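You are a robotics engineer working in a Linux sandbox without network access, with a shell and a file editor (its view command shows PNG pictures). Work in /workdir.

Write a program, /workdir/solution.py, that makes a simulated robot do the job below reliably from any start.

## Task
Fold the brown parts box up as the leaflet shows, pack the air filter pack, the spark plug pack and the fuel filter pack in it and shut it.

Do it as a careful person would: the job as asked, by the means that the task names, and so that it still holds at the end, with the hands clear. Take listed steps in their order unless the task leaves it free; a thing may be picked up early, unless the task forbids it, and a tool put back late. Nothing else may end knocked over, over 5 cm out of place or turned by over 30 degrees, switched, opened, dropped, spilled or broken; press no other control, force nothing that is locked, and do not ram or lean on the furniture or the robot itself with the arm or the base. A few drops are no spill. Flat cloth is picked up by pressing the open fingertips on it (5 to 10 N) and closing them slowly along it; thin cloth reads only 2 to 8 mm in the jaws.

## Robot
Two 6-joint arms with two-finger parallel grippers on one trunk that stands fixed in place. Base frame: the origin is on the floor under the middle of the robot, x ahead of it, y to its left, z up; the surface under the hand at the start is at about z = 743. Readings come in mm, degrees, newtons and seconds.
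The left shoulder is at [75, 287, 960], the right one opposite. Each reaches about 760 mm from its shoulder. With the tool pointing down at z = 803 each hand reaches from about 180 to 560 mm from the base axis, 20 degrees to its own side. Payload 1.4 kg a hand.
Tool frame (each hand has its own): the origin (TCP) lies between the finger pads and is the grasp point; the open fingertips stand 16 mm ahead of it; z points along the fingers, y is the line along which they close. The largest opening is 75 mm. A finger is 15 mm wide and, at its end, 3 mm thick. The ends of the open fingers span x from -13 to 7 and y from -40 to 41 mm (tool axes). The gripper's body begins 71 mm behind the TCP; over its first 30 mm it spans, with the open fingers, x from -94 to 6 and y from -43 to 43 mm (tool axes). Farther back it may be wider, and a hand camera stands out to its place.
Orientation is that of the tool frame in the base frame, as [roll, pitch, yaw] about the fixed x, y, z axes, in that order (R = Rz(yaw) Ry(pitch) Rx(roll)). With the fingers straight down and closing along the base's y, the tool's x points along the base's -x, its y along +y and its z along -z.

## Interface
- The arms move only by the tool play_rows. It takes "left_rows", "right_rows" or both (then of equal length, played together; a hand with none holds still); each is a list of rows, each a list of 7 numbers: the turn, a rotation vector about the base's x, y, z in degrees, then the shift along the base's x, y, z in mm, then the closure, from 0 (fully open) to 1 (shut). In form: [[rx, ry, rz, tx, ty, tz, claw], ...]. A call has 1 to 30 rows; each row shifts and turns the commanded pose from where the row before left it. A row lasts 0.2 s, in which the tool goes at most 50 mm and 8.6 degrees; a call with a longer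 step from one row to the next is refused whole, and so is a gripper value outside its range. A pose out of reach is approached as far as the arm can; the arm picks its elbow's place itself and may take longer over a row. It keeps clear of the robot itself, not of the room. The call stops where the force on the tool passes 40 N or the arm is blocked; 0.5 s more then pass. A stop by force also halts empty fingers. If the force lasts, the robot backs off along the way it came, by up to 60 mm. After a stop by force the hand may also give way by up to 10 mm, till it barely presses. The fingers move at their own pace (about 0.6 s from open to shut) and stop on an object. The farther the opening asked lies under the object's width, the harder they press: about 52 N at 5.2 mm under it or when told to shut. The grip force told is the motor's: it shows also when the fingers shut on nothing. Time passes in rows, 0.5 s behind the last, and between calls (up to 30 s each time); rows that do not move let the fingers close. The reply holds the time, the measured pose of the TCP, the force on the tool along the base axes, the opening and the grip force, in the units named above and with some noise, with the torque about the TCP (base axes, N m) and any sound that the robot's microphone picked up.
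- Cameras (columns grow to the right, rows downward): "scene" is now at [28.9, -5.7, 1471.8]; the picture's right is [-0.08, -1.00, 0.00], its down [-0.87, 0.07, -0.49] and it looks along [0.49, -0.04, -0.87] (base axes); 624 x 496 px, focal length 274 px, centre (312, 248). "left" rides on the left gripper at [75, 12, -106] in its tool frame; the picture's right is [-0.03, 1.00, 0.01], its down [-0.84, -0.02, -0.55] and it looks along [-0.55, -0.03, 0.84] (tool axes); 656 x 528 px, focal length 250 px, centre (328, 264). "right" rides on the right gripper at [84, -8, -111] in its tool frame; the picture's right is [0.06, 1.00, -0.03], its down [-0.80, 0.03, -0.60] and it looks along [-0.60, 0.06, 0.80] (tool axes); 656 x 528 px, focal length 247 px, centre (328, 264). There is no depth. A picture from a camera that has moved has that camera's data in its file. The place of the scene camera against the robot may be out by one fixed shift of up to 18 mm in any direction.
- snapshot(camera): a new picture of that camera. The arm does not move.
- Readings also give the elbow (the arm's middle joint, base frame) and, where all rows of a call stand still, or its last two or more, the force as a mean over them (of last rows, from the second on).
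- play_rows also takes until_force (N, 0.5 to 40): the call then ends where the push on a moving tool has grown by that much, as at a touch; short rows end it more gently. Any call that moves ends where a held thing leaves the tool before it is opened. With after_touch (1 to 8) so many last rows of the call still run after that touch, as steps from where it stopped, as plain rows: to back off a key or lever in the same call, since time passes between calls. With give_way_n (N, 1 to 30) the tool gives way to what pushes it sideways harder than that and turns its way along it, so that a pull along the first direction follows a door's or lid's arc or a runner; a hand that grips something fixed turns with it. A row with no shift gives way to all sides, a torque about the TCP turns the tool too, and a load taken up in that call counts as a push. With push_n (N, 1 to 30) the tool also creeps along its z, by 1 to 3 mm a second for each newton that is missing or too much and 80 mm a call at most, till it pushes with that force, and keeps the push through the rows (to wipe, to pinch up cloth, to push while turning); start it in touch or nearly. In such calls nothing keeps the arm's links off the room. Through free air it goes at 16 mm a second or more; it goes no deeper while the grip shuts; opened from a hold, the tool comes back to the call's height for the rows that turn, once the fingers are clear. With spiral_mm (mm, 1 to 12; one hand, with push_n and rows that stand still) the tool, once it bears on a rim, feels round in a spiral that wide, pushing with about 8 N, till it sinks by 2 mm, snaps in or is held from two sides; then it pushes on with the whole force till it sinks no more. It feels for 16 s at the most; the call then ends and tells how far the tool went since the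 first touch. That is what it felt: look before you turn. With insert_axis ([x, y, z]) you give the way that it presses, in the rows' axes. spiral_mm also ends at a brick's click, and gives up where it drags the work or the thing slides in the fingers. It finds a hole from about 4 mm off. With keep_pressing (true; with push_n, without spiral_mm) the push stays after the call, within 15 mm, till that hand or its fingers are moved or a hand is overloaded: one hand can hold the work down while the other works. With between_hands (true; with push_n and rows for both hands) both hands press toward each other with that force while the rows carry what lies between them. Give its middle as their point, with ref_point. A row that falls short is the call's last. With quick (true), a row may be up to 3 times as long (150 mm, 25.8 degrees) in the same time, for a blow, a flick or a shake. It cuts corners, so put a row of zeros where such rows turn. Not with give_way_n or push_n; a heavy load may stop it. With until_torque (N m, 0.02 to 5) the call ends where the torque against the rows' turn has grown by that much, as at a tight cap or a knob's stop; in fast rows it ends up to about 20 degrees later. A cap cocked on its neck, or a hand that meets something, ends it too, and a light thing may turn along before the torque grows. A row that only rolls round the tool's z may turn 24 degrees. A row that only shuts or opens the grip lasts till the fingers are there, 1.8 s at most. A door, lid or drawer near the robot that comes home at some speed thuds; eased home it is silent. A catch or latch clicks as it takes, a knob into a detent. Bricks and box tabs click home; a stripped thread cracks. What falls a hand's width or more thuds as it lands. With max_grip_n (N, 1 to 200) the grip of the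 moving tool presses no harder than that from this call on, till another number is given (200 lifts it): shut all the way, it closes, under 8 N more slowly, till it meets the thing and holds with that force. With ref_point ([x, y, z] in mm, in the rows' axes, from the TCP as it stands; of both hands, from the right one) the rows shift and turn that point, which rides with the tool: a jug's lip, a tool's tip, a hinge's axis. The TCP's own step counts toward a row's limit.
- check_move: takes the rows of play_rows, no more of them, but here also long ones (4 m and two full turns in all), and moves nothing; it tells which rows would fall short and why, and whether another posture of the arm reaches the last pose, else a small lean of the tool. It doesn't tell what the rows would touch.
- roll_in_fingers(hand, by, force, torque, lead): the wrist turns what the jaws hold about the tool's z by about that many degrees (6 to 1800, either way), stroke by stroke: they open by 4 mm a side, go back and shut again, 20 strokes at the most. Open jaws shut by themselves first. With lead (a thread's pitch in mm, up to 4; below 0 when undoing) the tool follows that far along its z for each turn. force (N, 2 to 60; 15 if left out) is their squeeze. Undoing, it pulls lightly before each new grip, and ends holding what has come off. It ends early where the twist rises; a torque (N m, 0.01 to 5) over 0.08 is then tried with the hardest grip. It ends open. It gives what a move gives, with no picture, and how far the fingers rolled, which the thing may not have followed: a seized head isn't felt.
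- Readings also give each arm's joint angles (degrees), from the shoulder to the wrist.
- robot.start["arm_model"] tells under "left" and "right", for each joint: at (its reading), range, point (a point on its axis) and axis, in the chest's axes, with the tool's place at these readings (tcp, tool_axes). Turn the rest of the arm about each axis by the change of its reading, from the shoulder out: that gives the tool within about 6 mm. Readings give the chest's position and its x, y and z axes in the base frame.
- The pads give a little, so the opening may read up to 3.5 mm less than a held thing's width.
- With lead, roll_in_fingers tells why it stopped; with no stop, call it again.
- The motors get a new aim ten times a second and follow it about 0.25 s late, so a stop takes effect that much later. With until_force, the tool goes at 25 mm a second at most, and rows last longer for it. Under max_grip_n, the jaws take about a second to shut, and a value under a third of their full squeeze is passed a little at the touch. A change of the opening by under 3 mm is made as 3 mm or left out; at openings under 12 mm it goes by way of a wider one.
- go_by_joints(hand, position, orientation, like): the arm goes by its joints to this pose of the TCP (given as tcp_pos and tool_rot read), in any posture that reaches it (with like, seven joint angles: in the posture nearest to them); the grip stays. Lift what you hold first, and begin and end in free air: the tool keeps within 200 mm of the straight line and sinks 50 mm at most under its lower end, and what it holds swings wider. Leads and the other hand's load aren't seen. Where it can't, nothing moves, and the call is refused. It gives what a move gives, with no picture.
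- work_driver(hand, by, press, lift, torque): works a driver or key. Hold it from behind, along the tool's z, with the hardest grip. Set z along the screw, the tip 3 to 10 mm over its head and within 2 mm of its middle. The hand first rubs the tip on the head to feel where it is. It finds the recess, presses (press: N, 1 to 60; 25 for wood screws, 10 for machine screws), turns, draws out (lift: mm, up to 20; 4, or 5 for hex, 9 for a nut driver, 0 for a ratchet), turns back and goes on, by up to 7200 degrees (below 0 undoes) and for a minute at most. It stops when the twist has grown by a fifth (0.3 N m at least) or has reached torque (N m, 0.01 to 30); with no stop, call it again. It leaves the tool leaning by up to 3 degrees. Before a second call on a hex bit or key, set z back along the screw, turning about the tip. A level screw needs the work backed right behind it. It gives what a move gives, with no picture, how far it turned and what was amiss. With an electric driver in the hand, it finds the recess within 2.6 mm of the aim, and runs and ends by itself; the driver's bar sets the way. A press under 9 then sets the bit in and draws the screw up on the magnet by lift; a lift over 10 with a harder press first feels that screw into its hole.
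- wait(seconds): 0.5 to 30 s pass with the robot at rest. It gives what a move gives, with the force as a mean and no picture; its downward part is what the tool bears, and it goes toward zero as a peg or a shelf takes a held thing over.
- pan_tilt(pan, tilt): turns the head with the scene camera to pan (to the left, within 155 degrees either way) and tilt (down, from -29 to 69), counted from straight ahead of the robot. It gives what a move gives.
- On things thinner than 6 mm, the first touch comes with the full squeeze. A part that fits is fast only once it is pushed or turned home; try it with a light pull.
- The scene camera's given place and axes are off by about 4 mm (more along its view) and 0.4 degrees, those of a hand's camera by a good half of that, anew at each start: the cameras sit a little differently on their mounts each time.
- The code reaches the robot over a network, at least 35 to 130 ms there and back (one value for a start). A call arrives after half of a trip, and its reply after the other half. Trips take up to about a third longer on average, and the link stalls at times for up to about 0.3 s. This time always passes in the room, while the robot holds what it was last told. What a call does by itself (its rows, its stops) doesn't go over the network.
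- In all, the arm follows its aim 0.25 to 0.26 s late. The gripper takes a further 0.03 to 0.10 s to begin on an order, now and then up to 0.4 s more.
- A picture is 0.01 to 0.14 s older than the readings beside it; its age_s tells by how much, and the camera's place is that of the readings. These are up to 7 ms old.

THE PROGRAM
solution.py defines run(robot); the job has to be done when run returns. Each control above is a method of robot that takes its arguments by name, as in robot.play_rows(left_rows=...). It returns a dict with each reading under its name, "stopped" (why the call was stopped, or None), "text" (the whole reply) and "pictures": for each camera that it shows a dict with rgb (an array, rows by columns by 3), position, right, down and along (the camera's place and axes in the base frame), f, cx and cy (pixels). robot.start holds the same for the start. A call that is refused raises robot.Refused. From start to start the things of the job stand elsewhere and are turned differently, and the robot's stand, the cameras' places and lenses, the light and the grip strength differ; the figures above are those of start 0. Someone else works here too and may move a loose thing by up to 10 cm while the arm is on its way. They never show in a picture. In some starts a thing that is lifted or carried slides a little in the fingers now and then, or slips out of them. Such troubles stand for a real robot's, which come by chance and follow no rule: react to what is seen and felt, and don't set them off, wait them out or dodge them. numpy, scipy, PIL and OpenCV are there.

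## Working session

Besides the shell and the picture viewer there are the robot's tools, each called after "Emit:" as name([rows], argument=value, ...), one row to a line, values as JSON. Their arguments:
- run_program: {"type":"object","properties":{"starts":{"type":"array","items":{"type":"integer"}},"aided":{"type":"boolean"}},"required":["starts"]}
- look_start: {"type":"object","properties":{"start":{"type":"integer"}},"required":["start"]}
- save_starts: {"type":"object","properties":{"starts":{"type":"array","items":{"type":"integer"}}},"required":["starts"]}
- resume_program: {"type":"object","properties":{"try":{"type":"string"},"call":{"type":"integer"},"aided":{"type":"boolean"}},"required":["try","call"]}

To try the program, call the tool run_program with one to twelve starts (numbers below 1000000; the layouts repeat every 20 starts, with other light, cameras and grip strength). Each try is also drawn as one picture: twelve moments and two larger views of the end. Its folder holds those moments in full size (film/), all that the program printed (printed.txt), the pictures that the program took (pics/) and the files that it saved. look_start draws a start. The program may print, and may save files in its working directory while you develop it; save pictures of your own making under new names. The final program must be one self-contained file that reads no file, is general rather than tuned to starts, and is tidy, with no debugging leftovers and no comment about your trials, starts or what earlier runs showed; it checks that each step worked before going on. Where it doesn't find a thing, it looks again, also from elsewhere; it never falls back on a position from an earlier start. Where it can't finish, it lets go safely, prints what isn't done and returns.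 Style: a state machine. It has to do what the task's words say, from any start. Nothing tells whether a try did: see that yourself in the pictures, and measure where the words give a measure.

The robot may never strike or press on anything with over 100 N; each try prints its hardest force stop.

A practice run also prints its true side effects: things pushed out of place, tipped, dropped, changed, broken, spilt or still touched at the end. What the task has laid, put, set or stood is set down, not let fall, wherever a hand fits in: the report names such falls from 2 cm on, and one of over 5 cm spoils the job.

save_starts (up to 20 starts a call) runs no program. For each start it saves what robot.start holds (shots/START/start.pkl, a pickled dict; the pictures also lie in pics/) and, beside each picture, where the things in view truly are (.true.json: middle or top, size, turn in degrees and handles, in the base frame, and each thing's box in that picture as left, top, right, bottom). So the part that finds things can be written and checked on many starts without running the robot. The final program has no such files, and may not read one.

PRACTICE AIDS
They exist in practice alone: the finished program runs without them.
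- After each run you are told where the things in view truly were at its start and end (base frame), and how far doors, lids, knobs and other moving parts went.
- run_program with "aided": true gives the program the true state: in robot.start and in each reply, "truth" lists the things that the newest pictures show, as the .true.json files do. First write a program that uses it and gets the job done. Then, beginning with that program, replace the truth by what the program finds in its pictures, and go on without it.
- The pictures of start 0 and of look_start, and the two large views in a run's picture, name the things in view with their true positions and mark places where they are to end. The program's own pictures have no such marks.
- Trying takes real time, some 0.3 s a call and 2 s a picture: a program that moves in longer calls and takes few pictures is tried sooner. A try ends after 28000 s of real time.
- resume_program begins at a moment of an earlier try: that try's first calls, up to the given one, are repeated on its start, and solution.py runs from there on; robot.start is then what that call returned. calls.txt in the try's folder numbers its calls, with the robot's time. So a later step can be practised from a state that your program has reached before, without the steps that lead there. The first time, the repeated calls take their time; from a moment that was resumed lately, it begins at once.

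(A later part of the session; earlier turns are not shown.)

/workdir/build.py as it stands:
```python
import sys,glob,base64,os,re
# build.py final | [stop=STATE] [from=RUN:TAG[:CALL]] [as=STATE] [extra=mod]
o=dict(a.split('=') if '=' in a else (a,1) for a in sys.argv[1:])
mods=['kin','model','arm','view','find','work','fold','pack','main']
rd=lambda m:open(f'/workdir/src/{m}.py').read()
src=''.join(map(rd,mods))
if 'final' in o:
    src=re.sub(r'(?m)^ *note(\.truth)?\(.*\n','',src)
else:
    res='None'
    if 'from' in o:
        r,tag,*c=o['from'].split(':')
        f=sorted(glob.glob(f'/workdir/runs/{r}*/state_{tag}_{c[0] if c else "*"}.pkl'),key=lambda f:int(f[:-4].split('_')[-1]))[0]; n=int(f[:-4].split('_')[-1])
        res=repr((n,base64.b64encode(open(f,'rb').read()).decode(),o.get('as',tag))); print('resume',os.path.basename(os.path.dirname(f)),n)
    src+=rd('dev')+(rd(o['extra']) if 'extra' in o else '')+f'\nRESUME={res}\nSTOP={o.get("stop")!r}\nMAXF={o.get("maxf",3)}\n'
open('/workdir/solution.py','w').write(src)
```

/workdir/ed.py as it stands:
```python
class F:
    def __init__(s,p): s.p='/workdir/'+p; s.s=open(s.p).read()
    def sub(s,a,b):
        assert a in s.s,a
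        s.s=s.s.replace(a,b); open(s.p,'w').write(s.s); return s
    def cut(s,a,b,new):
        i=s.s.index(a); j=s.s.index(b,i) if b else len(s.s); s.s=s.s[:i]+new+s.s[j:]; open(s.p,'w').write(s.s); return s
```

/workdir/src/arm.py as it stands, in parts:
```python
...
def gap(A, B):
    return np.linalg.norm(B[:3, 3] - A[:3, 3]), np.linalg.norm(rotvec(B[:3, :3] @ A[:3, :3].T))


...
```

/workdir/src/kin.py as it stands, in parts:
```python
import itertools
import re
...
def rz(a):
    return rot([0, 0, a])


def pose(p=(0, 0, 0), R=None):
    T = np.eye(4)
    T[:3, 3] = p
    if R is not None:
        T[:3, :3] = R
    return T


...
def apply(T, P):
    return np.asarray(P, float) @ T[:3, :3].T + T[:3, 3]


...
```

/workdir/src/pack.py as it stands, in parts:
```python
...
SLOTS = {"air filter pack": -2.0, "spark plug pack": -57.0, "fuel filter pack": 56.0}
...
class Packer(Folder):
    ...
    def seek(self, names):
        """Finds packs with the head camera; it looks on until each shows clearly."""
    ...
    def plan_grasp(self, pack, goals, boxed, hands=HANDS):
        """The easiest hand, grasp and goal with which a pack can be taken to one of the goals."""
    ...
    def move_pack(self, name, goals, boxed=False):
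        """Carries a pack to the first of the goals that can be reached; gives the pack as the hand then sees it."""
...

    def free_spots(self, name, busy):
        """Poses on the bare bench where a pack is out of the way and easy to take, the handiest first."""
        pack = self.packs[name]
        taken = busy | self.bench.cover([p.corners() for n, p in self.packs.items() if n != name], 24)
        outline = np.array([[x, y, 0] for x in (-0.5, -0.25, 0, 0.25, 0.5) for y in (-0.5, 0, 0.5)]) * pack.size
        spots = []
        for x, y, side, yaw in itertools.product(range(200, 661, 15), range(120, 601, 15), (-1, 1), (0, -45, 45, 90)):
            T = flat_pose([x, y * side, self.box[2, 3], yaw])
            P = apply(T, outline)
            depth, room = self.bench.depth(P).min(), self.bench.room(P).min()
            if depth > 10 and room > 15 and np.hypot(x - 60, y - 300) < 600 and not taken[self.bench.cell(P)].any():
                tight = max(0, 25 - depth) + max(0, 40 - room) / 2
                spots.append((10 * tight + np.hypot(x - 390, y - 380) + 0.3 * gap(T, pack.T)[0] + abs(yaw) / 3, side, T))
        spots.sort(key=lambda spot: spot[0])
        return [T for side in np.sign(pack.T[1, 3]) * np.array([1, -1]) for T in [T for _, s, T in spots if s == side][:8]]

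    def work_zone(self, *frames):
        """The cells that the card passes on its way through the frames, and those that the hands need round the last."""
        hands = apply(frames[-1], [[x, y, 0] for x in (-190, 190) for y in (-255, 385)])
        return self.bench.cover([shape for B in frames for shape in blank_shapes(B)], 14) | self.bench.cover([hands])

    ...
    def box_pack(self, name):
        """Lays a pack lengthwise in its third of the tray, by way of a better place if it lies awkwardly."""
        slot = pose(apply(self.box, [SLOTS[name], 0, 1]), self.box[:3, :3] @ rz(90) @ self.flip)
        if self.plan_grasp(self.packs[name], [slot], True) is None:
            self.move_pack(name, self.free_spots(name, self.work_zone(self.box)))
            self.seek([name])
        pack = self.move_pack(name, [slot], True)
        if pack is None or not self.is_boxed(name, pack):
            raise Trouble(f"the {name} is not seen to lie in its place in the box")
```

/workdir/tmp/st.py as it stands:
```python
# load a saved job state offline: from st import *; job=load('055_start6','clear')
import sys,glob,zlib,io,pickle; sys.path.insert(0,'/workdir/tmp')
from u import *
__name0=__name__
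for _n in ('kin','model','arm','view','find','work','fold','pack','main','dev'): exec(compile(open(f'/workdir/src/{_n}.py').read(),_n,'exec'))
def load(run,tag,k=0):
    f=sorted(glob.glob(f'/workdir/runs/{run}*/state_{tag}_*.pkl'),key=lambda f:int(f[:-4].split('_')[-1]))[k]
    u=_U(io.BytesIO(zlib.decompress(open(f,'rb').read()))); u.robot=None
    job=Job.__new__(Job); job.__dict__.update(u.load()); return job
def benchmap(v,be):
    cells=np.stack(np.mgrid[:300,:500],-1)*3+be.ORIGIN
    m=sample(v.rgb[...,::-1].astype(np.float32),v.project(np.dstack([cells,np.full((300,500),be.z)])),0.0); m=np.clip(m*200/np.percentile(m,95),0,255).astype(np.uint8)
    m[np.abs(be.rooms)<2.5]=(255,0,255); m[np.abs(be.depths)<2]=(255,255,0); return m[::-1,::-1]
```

```bash
cd /workdir && python3 - <<'E'
from ed import F
f=F('src/pack.py')
f.sub("def free_spots(self, name, busy):","def free_spots(self, name, busy, count=8):")
f.sub("if s == side][:8]]","if s == side][:count]]")
f.cut("        if self.plan_grasp(self.packs[name], [slot], True) is None:","        pack = self.move_pack(name, [slot], True)",'''
        def handy(T):
            pack = copy.copy(self.packs[name])
            pack.T = T
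            return self.plan_grasp(pack, [slot], True) is not None

        if not handy(self.packs[name].T):
            on_lid = [pose(self.box[:3, :3] @ [x - SLOTS[name], 200, 0]) @ slot for x in (0, -45)]
            self.move_pack(name, list(filter(handy, self.free_spots(name, self.work_zone(self.box), 60)[::5] + on_lid)))
            self.seek([name])
''')
E
head -20 src/kin.py; sed -i 's/^import itertools/import copy\nimport itertools/' src/kin.py; cd tmp; cat > ho.py <<'E'
from st import *
import time, copy
job=load('079_start58','trouble',-1)
name='fuel filter pack'
for bx in (373,410):
    job.box[0,3]=bx
    slot = pose(apply(job.box, [SLOTS[name], 0, 1]), job.box[:3, :3] @ rz(90) @ job.flip)
    def handy(T):
        pack = copy.copy(job.packs[name]); pack.T = T
        return job.plan_grasp(pack, [slot], True) is not None
    t=time.time()
    on_lid = [pose(job.box[:3, :3] @ [x - SLOTS[name], 200, 0]) @ slot for x in (0, -45)]
    S=job.free_spots(name, job.work_zone(job.box), 60)[::5]+on_lid
    print([(*T[:2,3].round(),round(np.degrees(np.arctan2(T[1,0],T[0,0]))),handy(T),job.plan_grasp(job.packs[name],[T],False) is not None) for T in S],time.time()-t)
E
python3 ho.py | sed 's/np.float64//g'
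```

```text
import itertools
import re
from collections import Counter
from functools import partial

import numpy as np
import cv2
from scipy.spatial.transform import Rotation as Rot

DOWN = np.diag([-1.0, 1.0, -1.0])
JOINTS = [0, 1, 3, 4, 5, 6]


def rot(vec_deg):
    return cv2.Rodrigues(np.radians(np.asarray(vec_deg, float)))[0]


def rotvec(R):
    return Rot.from_matrix(R).as_rotvec(degrees=True)

[((290.0), (-360.0), 0, False, True), ((395.0), (-450.0), 0, True, True), ((335.0), (-450.0), 0, True, True), ((305.0), (-360.0), 90, True, True), ((290.0), (-390.0), -45, True, True), ((290.0), (-345.0), -45, True, True), ((320.0), (-450.0), 0, True, True), ((395.0), (-465.0), 0, True, True), ((275.0), (-405.0), 0, True, True), ((290.0), (-375.0), 90, True, True), ((275.0), (-375.0), -45, True, True), ((290.0), (-390.0), 90, True, True), ((395.0), (435.0), 0, True, False), ((350.0), (435.0), 0, True, False), ((410.0), (450.0), 0, True, False), ((320.0), (420.0), 45, True, False), ((500.0), (360.0), 0, True, False), ((455.0), (435.0), -45, True, False), ((305.0), (405.0), 90, True, False), ((515.0), (375.0), 0, True, False), ((320.0), (435.0), 90, True, False), ((515.0), (390.0), 0, True, False), ((500.0), (375.0), 90, True, False), ((365.0), (450.0), -45, True, False), ((372.0), (-125.0), -90, True, True), ((327.0), (-125.0), -90, True, True)] 50.30268144607544
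[((290.0), (-360.0), 0, False, True), ((395.0), (-450.0), 0, True, True), ((335.0), (-450.0), 0, True, True), ((305.0), (-360.0), 90, True, True), ((290.0), (-390.0), -45, True, True), ((290.0), (-345.0), -45, True, True), ((320.0), (-450.0), 0, True, True), ((395.0), (-465.0), 0, True, True), ((275.0), (-405.0), 0, True, True), ((290.0), (-375.0), 90, True, True), ((275.0), (-375.0), -45, True, True), ((290.0), (-390.0), 90, True, True), ((395.0), (435.0), 0, True, False), ((350.0), (435.0), 0, True, False), ((410.0), (450.0), 0, True, False), ((320.0), (420.0), 45, True, False), ((500.0), (360.0), 0, True, False), ((455.0), (435.0), -45, True, False), ((305.0), (405.0), 90, True, False), ((515.0), (375.0), 0, True, False), ((320.0), (435.0), 90, True, False), ((515.0), (390.0), 0, True, False), ((500.0), (375.0), 90, True, False), ((365.0), (450.0), -45, True, False), ((409.0), (-125.0), -90, True, True), ((364.0), (-125.0), -90, True, True)] 55.650832176208496
```

```bash
cd /workdir && python3 - <<'E'
from ed import F
f=F('src/pack.py')
f.sub("""            self.move_pack(name, list(filter(handy, self.free_spots(name, self.work_zone(self.box), 60)[::5] + on_lid)))
""","""            spots = self.free_spots(name, self.work_zone(self.box), 40)[::5] + on_lid
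            self.move_pack(name, [T for T in spots if gap(T, self.packs[name].T)[0] > 20 and handy(T)])
""")
E
python3 build.py final && timeout 500 python3 dry.py 390 -85 0 2>&1 | tail -20; python3 build.py
```

```text
['sides:1853>pry:1341', 'ears:1863>pry:1341', 'front:1879>pry:1341', 'wings:1923>pry:1341', 'wings:1923>pry:1341', 'press:1950']
```

Emit:
run_program(starts=[61,62,63,64,65,66,67,68,69,70,71,78], aided=true)

```text
start 61: the program ran to its end; ended at 615 s after 421 calls; force stops 0; side effects: none; picture: runs/082_start61/film.png
truly, at the start (base frame, mm): brown parts box middle [324.0, -103.0, 734.0], turned 2.0 degrees; air filter pack middle [324.0, -352.0, 743.0], turned 176.0 degrees; brown parts box inside top [324.0, -101.0, 735.0], turned 2.0 degrees; spark plug pack middle [484.0, -377.0, 745.0], turned -32.0 degrees; fuel filter pack middle [420.0, 356.0, 744.0], turned -130.0 degrees; brown parts box inner wall middle [328.0, -270.0, 734.0], turned to -0.0 degrees (shut 90.0, open 0.0); brown parts box wall top middle [327.0, -241.0, 734.0], turned to -0.0 degrees (shut 90.0, open 0.0); brown parts box front wall middle [327.0, -211.0, 734.0], turned to -0.0 degrees (shut 90.0, open 0.0); brown parts box left front ear middle [204.0, -213.0, 734.0], turned to -0.0 degrees (shut 90.0, open 0.0); brown parts box back wall middle [321.0, 6.0, 734.0], turned to -0.0 degrees (shut 90.0, open 0.0); brown parts box lid middle [318.0, 109.0, 734.0], turned to 0.0 degrees (shut 90.0, open 0.0); brown parts box left back ear middle [198.0, 2.0, 734.0], turned to 0.0 degrees (shut 90.0, open 0.0); brown parts box left lid wing middle [205.0, 109.0, 734.0], turned to 0.0 degrees (shut 90.0, open 0.0); brown parts box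 right front ear middle [450.0, -207.0, 734.0], turned to -0.0 degrees (shut 90.0, open 0.0); brown parts box left side middle [201.0, -106.0, 734.0], turned to 0.0 degrees (shut 90.0, open 0.0); brown parts box right back ear middle [444.0, 8.0, 734.0], turned to 0.0 degrees (shut 90.0, open 0.0)
truly, at the end (base frame, mm): brown parts box middle [387.0, -91.0, 734.0], turned -4.0 degrees; air filter pack middle [367.0, -380.0, 743.0], turned 179.0 degrees; brown parts box inside top [387.0, -89.0, 735.0], turned -4.0 degrees; spark plug pack middle [484.0, -377.0, 745.0], turned -32.0 degrees; fuel filter pack middle [420.0, 356.0, 744.0], turned -130.0 degrees; brown parts box left front ear middle [278.0, -191.0, 760.0], turned to -1.1 degrees (shut 90.0, open 0.0); brown parts box inner wall middle [376.0, -258.0, 734.0], turned to 0.0 degrees (shut 90.0, open 0.0); brown parts box wall top middle [378.0, -228.0, 734.0], turned to -0.0 degrees (shut 90.0, open 0.0); brown parts box lid flap middle [408.0, 219.0, 734.0], turned to 0.0 degrees (shut 90.0, open 0.0); brown parts box front wall middle [380.0, -199.0, 734.0], turned to 0.2 degrees (shut 90.0, open 0.0); brown parts box left lid wing middle [290.0, 131.0, 734.0], turned to 0.0 degrees (shut 90.0, open 0.0); brown parts box right front ear middle [487.0, -205.0, 758.0], turned to -5.7 degrees (shut 90.0, open 0.0); brown parts box lid middle [402.0, 120.0, 734.0], turned to 0.0 degrees (shut 90.0, open 0.0); brown parts box left side middle [286.0, -84.0, 760.0], turned to 79.6 degrees (shut 90.0, open 0.0); brown parts box right lid wing middle [514.0, 116.0, 734.0], turned to 0.0 degrees (shut 90.0, open 0.0)
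truly, parts that move: brown parts box inner wall turns from 90 (shut) to 0 (open) degrees: -0 at the start, -0 to 0.1 on the way, 0 at the end; brown parts box wall top turns from 90 (shut) to 0 (open) degrees: -0 at the start, -0.1 to -0 on the way, -0 at the end; brown parts box front wall turns from 90 (shut) to 0 (open) degrees: -0 at the start, -0 to 0.3 on the way, 0.2 at the end; brown parts box left front ear turns from 90 (shut) to 0 (open) degrees: -0 at the start, -11.6 to -0 on the way, -1.1 at the end; brown parts box back wall turns from 90 (shut) to 0 (open) degrees: -0 at the start, -0.2 to -0 on the way, -0 at the end; brown parts box lid turns from 90 (shut) to 0 (open) degrees: 0 at the start, -0.1 to 0.1 on the way, 0 at the end; brown parts box left back ear turns from 90 (shut) to 0 (open) degrees: 0 at the start, -11.6 to 162.7 on the way, 86.8 at the end; brown parts box left lid wing turns from 90 (shut) to 0 (open) degrees: 0 at the start, 0 to 0.1 on the way, 0 at the end

start 62: the program ran to its end; ended at 1044 s after 737 calls; force stops 1, the hardest at 40 N; side effects: none; picture: runs/082_start62/film.png
truly, at the start (base frame, mm): brown parts box middle [278.0, 39.0, 735.0], turned 13.0 degrees; air filter pack middle [335.0, 443.0, 745.0], turned -150.0 degrees; brown parts box inside top [278.0, 41.0, 737.0], turned 13.0 degrees; spark plug pack middle [331.0, -286.0, 746.0], turned 20.0 degrees; fuel filter pack middle [225.0, -218.0, 746.0], turned 167.0 degrees; brown parts box right back ear middle [375.0, 171.0, 735.0], turned to 0.0 degrees (shut 90.0, open 0.0); brown parts box back wall middle [255.0, 145.0, 735.0], turned to -0.0 degrees (shut 90.0, open 0.0); brown parts box right lid wing middle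 [342.0, 273.0, 735.0], turned to 0.0 degrees (shut 90.0, open 0.0); brown parts box right side middle [399.0, 66.0, 735.0], turned to 0.0 degrees (shut 90.0, open 0.0); brown parts box inner wall middle [315.0, -124.0, 735.0], turned to -0.0 degrees (shut 90.0, open 0.0); brown parts box wall top middle [308.0, -96.0, 735.0], turned to -0.0 degrees (shut 90.0, open 0.0); brown parts box front wall middle [302.0, -66.0, 735.0], turned to -0.0 degrees (shut 90.0, open 0.0); brown parts box lid middle [232.0, 245.0, 735.0], turned to 0.0 degrees (shut 90.0, open 0.0); brown parts box left front ear middle [182.0, -92.0, 735.0], turned to -0.0 degrees (shut 90.0, open 0.0); brown parts box right front ear middle [422.0, -39.0, 735.0], turned to -0.0 degrees (shut 90.0, open 0.0); brown parts box lid flap middle [211.0, 342.0, 735.0], turned to 0.0 degrees (shut 90.0, open 0.0)
truly, at the end (base frame, mm): brown parts box wall top middle [367.0, -184.0, 788.0], turned to 89.0 degrees (shut 90.0, open 0.0); brown parts box front wall middle [367.0, -188.0, 762.0], turned to 89.5 degrees (shut 90.0, open 0.0); brown parts box inner wall middle [368.0, -181.0, 762.0], turned to 90.2 degrees (shut 90.0, open 0.0); brown parts box left side middle [275.0, -100.0, 762.0], turned to 89.6 degrees (shut 90.0, open 0.0); brown parts box left lid wing middle [285.0, -97.0, 766.0], turned to 102.2 degrees (shut 90.0, open 0.0); brown parts box lid middle [372.0, -99.0, 786.0], turned to 94.2 degrees (shut 90.0, open 0.0); brown parts box right lid wing middle [460.0, -107.0, 766.0], turned to 102.2 degrees (shut 90.0, open 0.0); brown parts box right side middle [468.0, -112.0, 762.0], turned to 89.7 degrees (shut 90.0, open 0.0); green shorts middle [359.0, -784.0, 761.0], its own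 corners (two of the hem, then the upper outer ends) [[402.0, -822.0, 735.0], [399.0, -696.0, 735.0], [401.0, -755.0, 746.0], [449.0, -786.0, 735.0]], the middle of its top edge [385.0, -644.0, 767.0], 24% lying open
truly, parts that move: brown parts box right back ear turns from 90 (shut) to 0 (open) degrees: 0 at the start, -28 to 166.2 on the way, 89.4 at the end; brown parts box back wall turns from 90 (shut) to 0 (open) degrees: -0 at the start, -0.1 to 90.5 on the way, 87.8 at the end; brown parts box right lid wing turns from 90 (shut) to 0 (open) degrees: 0 at the start, 0 to 172 on the way, 102.2 at the end; brown parts box right side turns from 90 (shut) to 0 (open) degrees: 0 at the start, 0 to 147.1 on the way, 89.7 at the end; brown parts box inner wall turns from 90 (shut) to 0 (open) degrees: -0 at the start, -0 to 108.6 on the way, 90.2 at the end; brown parts box wall top turns from 90 (shut) to 0 (open) degrees: -0 at the start, -1.1 to 97.1 on the way, 89 at the end; brown parts box front wall turns from 90 (shut) to 0 (open) degrees: -0 at the start, -0.1 to 90.5 on the way, 89.5 at the end; brown parts box lid turns from 90 (shut) to 0 (open) degrees: 0 at the start, -1 to 94.2 on the way, 94.2 at the end

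start 63: the program ran to its end; ended at 46 s after 31 calls; force stops 0; side effects: none; picture: runs/082_start63/film.png
truly, at the start (base frame, mm): brown parts box middle [356.0, 110.0, 736.0], turned 2.0 degrees; air filter pack middle [517.0, -268.0, 746.0], turned -11.0 degrees; brown parts box inside top [356.0, 112.0, 738.0], turned 2.0 degrees; spark plug pack middle [203.0, 450.0, 747.0], turned 28.0 degrees; fuel filter pack middle [347.0, -137.0, 747.0], turned -49.0 degrees; brown parts box back wall middle [351.0, 219.0, 736.0], turned to -0.0 degrees (shut 90.0, open 0.0); brown parts box left back ear middle [228.0, 213.0, 736.0], turned to 0.0 degrees (shut 90.0, open 0.0); brown parts box lid middle [347.0, 322.0, 736.0], turned to 0.0 degrees (shut 90.0, open 0.0); brown parts box right back ear middle [474.0, 223.0, 736.0], turned to 0.0 degrees (shut 90.0, open 0.0); brown parts box left lid wing middle [234.0, 320.0, 736.0], turned to 0.0 degrees (shut 90.0, open 0.0); brown parts box left side middle [233.0, 105.0, 736.0], turned to 0.0 degrees (shut 90.0, open 0.0); brown parts box left front ear middle [238.0, -2.0, 736.0], turned to -0.0 degrees (shut 90.0, open 0.0); brown parts box inner wall middle [363.0, -57.0, 736.0], turned to -0.0 degrees (shut 90.0, open 0.0); brown parts box wall top middle [362.0, -28.0, 736.0], turned to -0.0 degrees (shut 90.0, open 0.0); brown parts box right lid wing middle [459.0, 330.0, 736.0], turned to 0.0 degrees (shut 90.0, open 0.0); brown parts box right side middle [479.0, 116.0, 736.0], turned to 0.0 degrees (shut 90.0, open 0.0)
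truly, at the end (base frame, mm): brown parts box middle [356.0, 110.0, 736.0], turned 2.0 degrees; air filter pack middle [517.0, -268.0, 746.0], turned -11.0 degrees; brown parts box inside top [356.0, 112.0, 738.0], turned 2.0 degrees; spark plug pack middle [203.0, 450.0, 747.0], turned 28.0 degrees; fuel filter pack middle [347.0, -137.0, 747.0], turned -49.0 degrees; brown parts box lid flap middle [342.0, 420.0, 736.0], turned to 0.0 degrees (shut 90.0, open 0.0); brown parts box left lid wing middle [234.0, 320.0, 736.0], turned to 0.0 degrees (shut 90.0, open 0.0); brown parts box lid middle [347.0, 322.0, 736.0], turned to 0.0 degrees (shut 90.0, open 0.0); brown parts box left back ear middle [228.0, 213.0, 736.0], turned to 0.0 degrees (shut 90.0, open 0.0); brown parts box back wall middle [351.0, 219.0, 736.0], turned to -0.0 degrees (shut 90.0, open 0.0); brown parts box right lid wing middle [459.0, 330.0, 736.0], turned to 0.0 degrees (shut 90.0, open 0.0); brown parts box right back ear middle [474.0, 223.0, 736.0], turned to 0.0 degrees (shut 90.0, open 0.0); brown parts box left side middle [233.0, 105.0, 736.0], turned to 0.0 degrees (shut 90.0, open 0.0); brown parts box right side middle [479.0, 116.0, 736.0], turned to 0.0 degrees (shut 90.0, open 0.0); brown parts box inner wall middle [363.0, -57.0, 736.0], turned to -0.0 degrees (shut 90.0, open 0.0)
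truly, parts that move: brown parts box back wall turns from 90 (shut) to 0 (open) degrees: -0 at the start, -0 to -0 on the way, -0 at the end; brown parts box left back ear turns from 90 (shut) to 0 (open) degrees: 0 at the start, 0 to 0 on the way, 0 at the end; brown parts box lid turns from 90 (shut) to 0 (open) degrees: 0 at the start, 0 to 0 on the way, 0 at the end; brown parts box right back ear turns from 90 (shut) to 0 (open) degrees: 0 at the start, 0 to 0 on the way, 0 at the end; brown parts box left lid wing turns from 90 (shut) to 0 (open) degrees: 0 at the start, 0 to 0 on the way, 0 at the end; brown parts box left side turns from 90 (shut) to 0 (open) degrees: 0 at the start, 0 to 0 on the way, 0 at the end; brown parts box left front ear turns from 90 (shut) to 0 (open) degrees: -0 at the start, -0 to -0 on the way, -0 at the end; brown parts box inner wall turns from 90 (shut) to 0 (open) degrees: -0 at the start, -0 to -0 on the way, -0 at the end

start 64: the program ran to its end; ended at 983 s after 698 calls; force stops 0; side effects: none; picture: runs/082_start64/film.png
truly, at the start (base frame, mm): brown parts box middle [421.0, -79.0, 742.0], turned 13.0 degrees; air filter pack middle [380.0, -391.0, 752.0], turned -23.0 degrees; brown parts box inside top [420.0, -77.0, 743.0], turned 13.0 degrees; spark plug pack middle [639.0, -272.0, 753.0], turned -82.0 degrees; fuel filter pack middle [442.0, 336.0, 752.0], turned -56.0 degrees; brown parts box left back ear middle [277.0, 0.0, 742.0], turned to 0.0 degrees (shut 90.0, open 0.0); brown parts box left lid wing middle [264.0, 106.0, 742.0], turned to 0.0 degrees (shut 90.0, open 0.0); brown parts box left front ear middle [324.0, -210.0, 742.0], turned to -0.0 degrees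 (shut 90.0, open 0.0); brown parts box back wall middle [397.0, 27.0, 742.0], turned to -0.0 degrees (shut 90.0, open 0.0); brown parts box lid middle [375.0, 128.0, 742.0], turned to 0.0 degrees (shut 90.0, open 0.0); brown parts box left side middle [301.0, -105.0, 742.0], turned to 0.0 degrees (shut 90.0, open 0.0); brown parts box front wall middle [444.0, -184.0, 742.0], turned to -0.0 degrees (shut 90.0, open 0.0); brown parts box wall top middle [451.0, -213.0, 742.0], turned to -0.0 degrees (shut 90.0, open 0.0); brown parts box inner wall middle [457.0, -242.0, 742.0], turned to -0.0 degrees (shut 90.0, open 0.0); brown parts box lid flap middle [353.0, 224.0, 742.0], turned to 0.0 degrees (shut 90.0, open 0.0); brown parts box right lid wing middle [484.0, 155.0, 742.0], turned to 0.0 degrees (shut 90.0, open 0.0)
truly, at the end (base frame, mm): brown parts box wall top middle [393.0, -176.0, 795.0], turned to 89.2 degrees (shut 90.0, open 0.0); brown parts box front wall middle [393.0, -179.0, 769.0], turned to 89.5 degrees (shut 90.0, open 0.0); brown parts box inner wall middle [394.0, -172.0, 769.0], turned to 90.0 degrees (shut 90.0, open 0.0); brown parts box left side middle [299.0, -95.0, 769.0], turned to 89.7 degrees (shut 90.0, open 0.0); brown parts box left lid wing middle [308.0, -91.0, 772.0], turned to 101.7 degrees (shut 90.0, open 0.0); brown parts box lid middle [396.0, -91.0, 792.0], turned to 94.5 degrees (shut 90.0, open 0.0); brown parts box right lid wing middle [484.0, -96.0, 772.0], turned to 101.9 degrees (shut 90.0, open 0.0); brown parts box right side middle [492.0, -100.0, 769.0], turned to 89.7 degrees (shut 90.0, open 0.0)
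truly, parts that move: brown parts box left back ear turns from 90 (shut) to 0 (open) degrees: 0 at the start, -25 to 161.9 on the way, 89.6 at the end; brown parts box left lid wing turns from 90 (shut) to 0 (open) degrees: 0 at the start, 0 to 172 on the way, 101.7 at the end; brown parts box left front ear turns from 90 (shut) to 0 (open) degrees: -0 at the start, -25 to 160.3 on the way, 89.6 at the end; brown parts box back wall turns from 90 (shut) to 0 (open) degrees: -0 at the start, -0.4 to 90.5 on the way, 87.8 at the end; brown parts box lid turns from 90 (shut) to 0 (open) degrees: 0 at the start, -0.3 to 94.5 on the way, 94.5 at the end; brown parts box left side turns from 90 (shut) to 0 (open) degrees: 0 at the start, 0 to 145.5 on the way, 89.7 at the end; brown parts box front wall turns from 90 (shut) to 0 (open) degrees: -0 at the start, -0.1 to 90.5 on the way, 89.5 at the end; brown parts box wall top turns from 90 (shut) to 0 (open) degrees: -0 at the start, -0.1 to 97.2 on the way, 89.2 at the end

start 65: the program ran to its end; ended at 1044 s after 738 calls; force stops 0; side effects: none; picture: runs/082_start65/film.png
truly, at the start (base frame, mm): brown parts box middle [405.0, 15.0, 746.0], turned -28.0 degrees; air filter pack middle [426.0, 408.0, 756.0], turned 70.0 degrees; brown parts box inside top [406.0, 17.0, 748.0], turned -28.0 degrees; spark plug pack middle [509.0, -288.0, 757.0], turned -94.0 degrees; fuel filter pack middle [264.0, -199.0, 758.0], turned 104.0 degrees; brown parts box inner wall middle [328.0, -133.0, 746.0], turned to -0.0 degrees (shut 90.0, open 0.0); brown parts box wall top middle [341.0, -107.0, 746.0], turned to -0.0 degrees (shut 90.0, open 0.0); brown parts box front wall middle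 [355.0, -81.0, 746.0], turned to -0.0 degrees (shut 90.0, open 0.0); brown parts box left front ear middle [246.0, -23.0, 746.0], turned to -0.0 degrees (shut 90.0, open 0.0); brown parts box right front ear middle [464.0, -137.0, 746.0], turned to -0.0 degrees (shut 90.0, open 0.0); brown parts box left side middle [296.0, 73.0, 746.0], turned to 0.0 degrees (shut 90.0, open 0.0); brown parts box left back ear middle [346.0, 168.0, 746.0], turned to 0.0 degrees (shut 90.0, open 0.0); brown parts box right side middle [514.0, -42.0, 746.0], turned to 0.0 degrees (shut 90.0, open 0.0); brown parts box back wall middle [455.0, 111.0, 746.0], turned to -0.0 degrees (shut 90.0, open 0.0); brown parts box left lid wing middle [405.0, 258.0, 746.0], turned to 0.0 degrees (shut 90.0, open 0.0); brown parts box right back ear middle [564.0, 54.0, 746.0], turned to 0.0 degrees (shut 90.0, open 0.0)
truly, at the end (base frame, mm): brown parts box wall top middle [395.0, -179.0, 799.0], turned to 89.5 degrees (shut 90.0, open 0.0); brown parts box front wall middle [395.0, -182.0, 773.0], turned to 89.5 degrees (shut 90.0, open 0.0); brown parts box inner wall middle [395.0, -175.0, 773.0], turned to 89.8 degrees (shut 90.0, open 0.0); brown parts box lid flap middle [395.0, -170.0, 774.0], turned to 86.4 degrees (shut 90.0, open 0.0); brown parts box left side middle [301.0, -97.0, 773.0], turned to 89.5 degrees (shut 90.0, open 0.0); brown parts box left lid wing middle [310.0, -93.0, 778.0], turned to 101.5 degrees (shut 90.0, open 0.0); brown parts box lid middle [398.0, -93.0, 798.0], turned to 93.4 degrees (shut 90.0, open 0.0); green shorts middle [462.0, -713.0, 772.0], its own corners (two of the hem, then the upper outer ends) [[507.0, -750.0, 746.0], [497.0, -623.0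, 746.0], [501.0, -683.0, 758.0], [551.0, -711.0, 746.0]], the middle of its top edge [481.0, -572.0, 778.0], 24% lying open; brown parts box right lid wing middle [486.0, -99.0, 778.0], turned to 102.4 degrees (shut 90.0, open 0.0); brown parts box right side middle [495.0, -103.0, 773.0], turned to 89.5 degrees (shut 90.0, open 0.0)
truly, parts that move: brown parts box inner wall turns from 90 (shut) to 0 (open) degrees: -0 at the start, -0 to 108.9 on the way, 89.8 at the end; brown parts box wall top turns from 90 (shut) to 0 (open) degrees: -0 at the start, -1.1 to 97.3 on the way, 89.5 at the end; brown parts box front wall turns from 90 (shut) to 0 (open) degrees: -0 at the start, -0.7 to 90.6 on the way, 89.5 at the end; brown parts box left front ear turns from 90 (shut) to 0 (open) degrees: -0 at the start, -18.3 to 159.4 on the way, 89.6 at the end; brown parts box right front ear turns from 90 (shut) to 0 (open) degrees: -0 at the start, -28.1 to 160 on the way, 89.6 at the end; brown parts box left side turns from 90 (shut) to 0 (open) degrees: 0 at the start, 0 to 143.1 on the way, 89.5 at the end; brown parts box left back ear turns from 90 (shut) to 0 (open) degrees: 0 at the start, -18.3 to 163.7 on the way, 89.5 at the end; brown parts box right side turns from 90 (shut) to 0 (open) degrees: 0 at the start, 0 to 147.1 on the way, 89.5 at the end

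start 66: the program ran to its end; ended at 1345 s after 981 calls; force stops 0; side effects: none; picture: runs/082_start66/film.png
truly, at the start (base frame, mm): brown parts box middle [304.0, 97.0, 742.0], turned 20.0 degrees; air filter pack middle [562.0, -67.0, 751.0], turned 31.0 degrees; brown parts box inside top [303.0, 99.0, 743.0], turned 20.0 degrees; spark plug pack middle [396.0, -152.0, 752.0], turned 156.0 degrees; fuel filter pack middle [63.0, 497.0, 753.0], turned -66.0 degrees; brown parts box left front ear middle [226.0, -47.0, 742.0], turned to -0.0 degrees (shut 90.0, open 0.0); brown parts box front wall middle [341.0, -5.0, 742.0], turned to -0.0 degrees (shut 90.0, open 0.0); brown parts box wall top middle [352.0, -33.0, 742.0], turned to -0.0 degrees (shut 90.0, open 0.0); brown parts box inner wall middle [362.0, -60.0, 742.0], turned to -0.0 degrees (shut 90.0, open 0.0); brown parts box left side middle [188.0, 54.0, 742.0], turned to 0.0 degrees (shut 90.0, open 0.0); brown parts box right back ear middle [382.0, 241.0, 742.0], turned to 0.0 degrees (shut 90.0, open 0.0); brown parts box back wall middle [266.0, 199.0, 742.0], turned to -0.0 degrees (shut 90.0, open 0.0); brown parts box right lid wing middle [335.0, 337.0, 742.0], turned to 0.0 degrees (shut 90.0, open 0.0); brown parts box lid middle [230.0, 295.0, 742.0], turned to 0.0 degrees (shut 90.0, open 0.0); brown parts box right front ear middle [456.0, 39.0, 742.0], turned to -0.0 degrees (shut 90.0, open 0.0); brown parts box right side middle [419.0, 140.0, 742.0], turned to 0.0 degrees (shut 90.0, open 0.0)
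truly, at the end (base frame, mm): brown parts box wall top middle [399.0, -188.0, 795.0], turned to 89.0 degrees (shut 90.0, open 0.0); leaflet middle [544.0, 424.0, 873.0], turned -45.0 degrees; brown parts box front wall middle [399.0, -192.0, 768.0], turned to 89.5 degrees (shut 90.0, open 0.0); brown parts box inner wall middle [399.0, -184.0, 769.0], turned to 90.2 degrees (shut 90.0, open 0.0); brown parts box left side middle [304.0, -108.0, 768.0], turned to 89.6 degrees (shut 90.0, open 0.0); brown parts box left lid wing middle [313.0, -104.0, 772.0], turned to 102.4 degrees (shut 90.0, open 0.0); brown parts box lid middle [400.0, -103.0, 792.0], turned to 93.9 degrees (shut 90.0, open 0.0); brown parts box right lid wing middle [488.0, -107.0, 772.0], turned to 102.3 degrees (shut 90.0, open 0.0); brown parts box right side middle [497.0, -112.0, 768.0], turned to 89.6 degrees (shut 90.0, open 0.0)
truly, parts that move: brown parts box left front ear turns from 90 (shut) to 0 (open) degrees: -0 at the start, -18.4 to 163.9 on the way, 89.6 at the end; brown parts box front wall turns from 90 (shut) to 0 (open) degrees: -0 at the start, -0 to 90.5 on the way, 89.5 at the end; brown parts box wall top turns from 90 (shut) to 0 (open) degrees: -0 at the start, -0.1 to 97.1 on the way, 89 at the end; brown parts box inner wall turns from 90 (shut) to 0 (open) degrees: -0 at the start, -0 to 109 on the way, 90.2 at the end; brown parts box left side turns from 90 (shut) to 0 (open) degrees: 0 at the start, 0 to 143.2 on the way, 89.6 at the end; brown parts box right back ear turns from 90 (shut) to 0 (open) degrees: 0 at the start, -27.9 to 161.9 on the way, 89.4 at the end; brown parts box back wall turns from 90 (shut) to 0 (open) degrees: -0 at the start,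 -0.1 to 90.5 on the way, 88.2 at the end; brown parts box right lid wing turns from 90 (shut) to 0 (open) degrees: 0 at the start, 0 to 172 on the way, 102.3 at the end

start 67: the program ran to its end; ended at 1057 s after 791 calls; force stops 0; side effects: none; picture: runs/082_start67/film.png
truly, at the start (base frame, mm): brown parts box middle [307.0, 6.0, 748.0], turned 5.0 degrees; air filter pack middle [408.0, 338.0, 758.0], turned 141.0 degrees; brown parts box inside top [307.0, 7.0, 749.0], turned 5.0 degrees; spark plug pack middle [227.0, -332.0, 758.0], turned -26.0 degrees; fuel filter pack middle [366.0, -322.0, 758.0], turned 13.0 degrees; brown parts box inner wall middle [323.0, -161.0, 748.0], turned to -0.0 degrees (shut 90.0, open 0.0); brown parts box wall top middle [320.0, -132.0, 748.0], turned to -0.0 degrees (shut 90.0, open 0.0); brown parts box front wall middle [317.0, -102.0, 748.0], turned to -0.0 degrees (shut 90.0, open 0.0); brown parts box back wall middle [298.0, 113.0, 748.0], turned to -0.0 degrees (shut 90.0, open 0.0); brown parts box right front ear middle [440.0, -90.0, 748.0], turned to -0.0 degrees (shut 90.0, open 0.0); brown parts box left back ear middle [175.0, 102.0, 748.0], turned to 0.0 degrees (shut 90.0, open 0.0); brown parts box left side middle [185.0, -6.0, 748.0], turned to 0.0 degrees (shut 90.0, open 0.0); brown parts box left front ear middle [195.0, -113.0, 748.0], turned to -0.0 degrees (shut 90.0, open 0.0); brown parts box lid middle [288.0, 216.0, 748.0], turned to 0.0 degrees (shut 90.0, open 0.0); brown parts box left lid wing middle [176.0, 209.0, 748.0], turned to 0.0 degrees (shut 90.0, open 0.0); brown parts box right back ear middle [420.0, 124.0, 748.0], turned to 0.0 degrees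 (shut 90.0, open 0.0)
truly, at the end (base frame, mm): brown parts box wall top middle [383.0, -167.0, 801.0], turned to 88.7 degrees (shut 90.0, open 0.0); brown parts box front wall middle [382.0, -170.0, 774.0], turned to 89.5 degrees (shut 90.0, open 0.0); brown parts box inner wall middle [383.0, -163.0, 775.0], turned to 90.5 degrees (shut 90.0, open 0.0); brown parts box left side middle [290.0, -83.0, 774.0], turned to 89.7 degrees (shut 90.0, open 0.0); brown parts box left lid wing middle [299.0, -79.0, 777.0], turned to 101.6 degrees (shut 90.0, open 0.0); brown parts box lid middle [387.0, -81.0, 797.0], turned to 94.6 degrees (shut 90.0, open 0.0)
truly, parts that move: brown parts box inner wall turns from 90 (shut) to 0 (open) degrees: -0 at the start, -0 to 108.7 on the way, 90.5 at the end; brown parts box wall top turns from 90 (shut) to 0 (open) degrees: -0 at the start, -0.1 to 97 on the way, 88.7 at the end; brown parts box front wall turns from 90 (shut) to 0 (open) degrees: -0 at the start, -0.1 to 90.5 on the way, 89.5 at the end; brown parts box back wall turns from 90 (shut) to 0 (open) degrees: -0 at the start, -1.7 to 90.5 on the way, 87.8 at the end; brown parts box right front ear turns from 90 (shut) to 0 (open) degrees: -0 at the start, -22.3 to 159.8 on the way, 89.6 at the end; brown parts box left back ear turns from 90 (shut) to 0 (open) degrees: 0 at the start, -21.4 to 163.1 on the way, 89.6 at the end; brown parts box left side turns from 90 (shut) to 0 (open) degrees: 0 at the start, 0 to 144.2 on the way, 89.7 at the end; brown parts box left front ear turns from 90 (shut) to 0 (open) degrees: -0 at the start, -21.5 to 160.4 on the way, 89.6 at the end

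start 68: the program ran to its end; ended at 1039 s after 743 calls; force stops 1, the hardest at 49 N; side effects: none; picture: runs/082_start68/film.png
truly, at the start (base frame, mm): brown parts box middle [339.0, 13.0, 736.0], turned 162.0 degrees; air filter pack middle [488.0, 267.0, 745.0], turned -165.0 degrees; brown parts box inside top [338.0, 11.0, 737.0], turned 162.0 degrees; spark plug pack middle [465.0, -252.0, 747.0], turned 88.0 degrees; fuel filter pack middle [428.0, -394.0, 747.0], turned -31.0 degrees; brown parts box front wall middle [373.0, 116.0, 736.0], turned to -0.0 degrees (shut 90.0, open 0.0); brown parts box wall top middle [382.0, 144.0, 736.0], turned to -0.0 degrees (shut 90.0, open 0.0); brown parts box right front ear middle [256.0, 154.0, 736.0], turned to -0.0 degrees (shut 90.0, open 0.0); brown parts box right side middle [222.0, 51.0, 736.0], turned to 0.0 degrees (shut 90.0, open 0.0); brown parts box inner wall middle [391.0, 172.0, 736.0], turned to -0.0 degrees (shut 90.0, open 0.0); brown parts box lid middle [272.0, -188.0, 736.0], turned to 0.0 degrees (shut 90.0, open 0.0); brown parts box back wall middle [305.0, -90.0, 736.0], turned to -0.0 degrees (shut 90.0, open 0.0); brown parts box left front ear middle [489.0, 76.0, 736.0], turned to -0.0 degrees (shut 90.0, open 0.0); brown parts box left lid wing middle [378.0, -226.0, 736.0], turned to 0.0 degrees (shut 90.0, open 0.0); brown parts box left side middle [456.0, -26.0, 736.0], turned to 0.0 degrees (shut 90.0, open 0.0); brown parts box left back ear middle [422.0, -128.0, 736.0], turned to 0.0 degrees (shut 90.0, open 0.0)
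truly, at the end (base frame, mm): brown parts box middle [400.0, 97.0, 736.0], turned 179.0 degrees; brown parts box right front ear middle [334.0, 177.0, 763.0], turned to 89.6 degrees (shut 90.0, open 0.0); brown parts box wall top middle [401.0, 176.0, 789.0], turned to 88.5 degrees (shut 90.0, open 0.0); brown parts box front wall middle [401.0, 179.0, 763.0], turned to 89.5 degrees (shut 90.0, open 0.0); brown parts box inner wall middle [401.0, 172.0, 763.0], turned to 90.7 degrees (shut 90.0, open 0.0); brown parts box lid flap middle [401.0, 168.0, 761.0], turned to 85.3 degrees (shut 90.0, open 0.0); brown parts box right side middle [303.0, 99.0, 763.0], turned to 89.7 degrees (shut 90.0, open 0.0); brown parts box right lid wing middle [312.0, 95.0, 766.0], turned to 102.4 degrees (shut 90.0, open 0.0); brown parts box lid middle [400.0, 90.0, 786.0], turned to 94.5 degrees (shut 90.0, open 0.0)
truly, parts that move: brown parts box front wall turns from 90 (shut) to 0 (open) degrees: -0 at the start, -0.1 to 90.5 on the way, 89.5 at the end; brown parts box wall top turns from 90 (shut) to 0 (open) degrees: -0 at the start, -0 to 97.2 on the way, 88.5 at the end; brown parts box right front ear turns from 90 (shut) to 0 (open) degrees: -0 at the start, -21 to 157.2 on the way, 89.6 at the end; brown parts box right side turns from 90 (shut) to 0 (open) degrees: 0 at the start, 0 to 144 on the way, 89.7 at the end; brown parts box inner wall turns from 90 (shut) to 0 (open) degrees: -0 at the start, -0 to 108.5 on the way, 90.7 at the end; brown parts box lid turns from 90 (shut) to 0 (open) degrees: 0 at the start, -1 to 94.5 on the way, 94.5 at the end; brown parts box back wall turns from 90 (shut) to 0 (open) degrees: -0 at the start, -0.9 to 90.5 on the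 way, 87.8 at the end; brown parts box left front ear turns from 90 (shut) to 0 (open) degrees: -0 at the start, -28.5 to 160.4 on the way, 89.6 at the end

start 69: the program ran to its end; ended at 1121 s after 791 calls; force stops 0; side effects: none; picture: runs/082_start69/film.png
truly, at the start (base frame, mm): brown parts box middle [519.0, 120.0, 742.0], turned 21.0 degrees; air filter pack middle [424.0, -154.0, 752.0], turned -22.0 degrees; brown parts box inside top [518.0, 122.0, 743.0], turned 21.0 degrees; spark plug pack middle [570.0, 475.0, 753.0], turned 170.0 degrees; fuel filter pack middle [453.0, -308.0, 752.0], turned -91.0 degrees; brown parts box left lid wing middle [337.0, 281.0, 742.0], turned to 0.0 degrees (shut 90.0, open 0.0); brown parts box left back ear middle [365.0, 177.0, 742.0], turned to 0.0 degrees (shut 90.0, open 0.0); brown parts box lid middle [444.0, 318.0, 742.0], turned to 0.0 degrees (shut 90.0, open 0.0); brown parts box back wall middle [480.0, 221.0, 742.0], turned to -0.0 degrees (shut 90.0, open 0.0); brown parts box left side middle [403.0, 76.0, 742.0], turned to 0.0 degrees (shut 90.0, open 0.0); brown parts box lid flap middle [409.0, 410.0, 742.0], turned to 0.0 degrees (shut 90.0, open 0.0); brown parts box right lid wing middle [547.0, 361.0, 742.0], turned to 0.0 degrees (shut 90.0, open 0.0); brown parts box right back ear middle [595.0, 264.0, 742.0], turned to 0.0 degrees (shut 90.0, open 0.0); brown parts box left front ear middle [442.0, -24.0, 742.0], turned to -0.0 degrees (shut 90.0, open 0.0); brown parts box right side middle [634.0, 164.0, 742.0], turned to 0.0 degrees (shut 90.0, open 0.0); brown parts box front wall middle [557.0, 19.0, 742.0], turned to -0.0 degrees (shut 90.0, open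 0.0)
truly, at the end (base frame, mm): brown parts box wall top middle [402.0, -178.0, 795.0], turned to 89.0 degrees (shut 90.0, open 0.0); brown parts box front wall middle [402.0, -182.0, 768.0], turned to 89.5 degrees (shut 90.0, open 0.0); brown parts box inner wall middle [403.0, -174.0, 769.0], turned to 90.2 degrees (shut 90.0, open 0.0); brown parts box lid flap middle [403.0, -170.0, 769.0], turned to 86.1 degrees (shut 90.0, open 0.0); brown parts box left side middle [309.0, -96.0, 768.0], turned to 89.6 degrees (shut 90.0, open 0.0); brown parts box left lid wing middle [318.0, -92.0, 773.0], turned to 102.4 degrees (shut 90.0, open 0.0); brown parts box lid middle [406.0, -93.0, 793.0], turned to 93.7 degrees (shut 90.0, open 0.0); brown parts box right lid wing middle [493.0, -99.0, 773.0], turned to 102.1 degrees (shut 90.0, open 0.0); brown parts box right side middle [502.0, -103.0, 768.0], turned to 89.6 degrees (shut 90.0, open 0.0)
truly, parts that move: brown parts box left lid wing turns from 90 (shut) to 0 (open) degrees: 0 at the start, 0 to 172 on the way, 102.4 at the end; brown parts box left back ear turns from 90 (shut) to 0 (open) degrees: 0 at the start, -18.9 to 166.8 on the way, 89.5 at the end; brown parts box lid turns from 90 (shut) to 0 (open) degrees: 0 at the start, -0.3 to 93.7 on the way, 93.7 at the end; brown parts box back wall turns from 90 (shut) to 0 (open) degrees: -0 at the start, -0.3 to 90.5 on the way, 87.8 at the end; brown parts box left side turns from 90 (shut) to 0 (open) degrees: 0 at the start, 0 to 143.3 on the way, 89.6 at the end; brown parts box lid flap turns from 90 (shut) to 0 (open) degrees: 0 at the start, 0 to 131 on the way, 86.1 at the end; brown parts box right lid wing turns from 90 (shut) to 0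 (open) degrees: 0 at the start, 0 to 172 on the way, 102.1 at the end; brown parts box right back ear turns from 90 (shut) to 0 (open) degrees: 0 at the start, -20.4 to 165.3 on the way, 89.4 at the end

start 70: the program ran to its end; ended at 1032 s after 765 calls; force stops 0; side effects: none; picture: runs/082_start70/film.png
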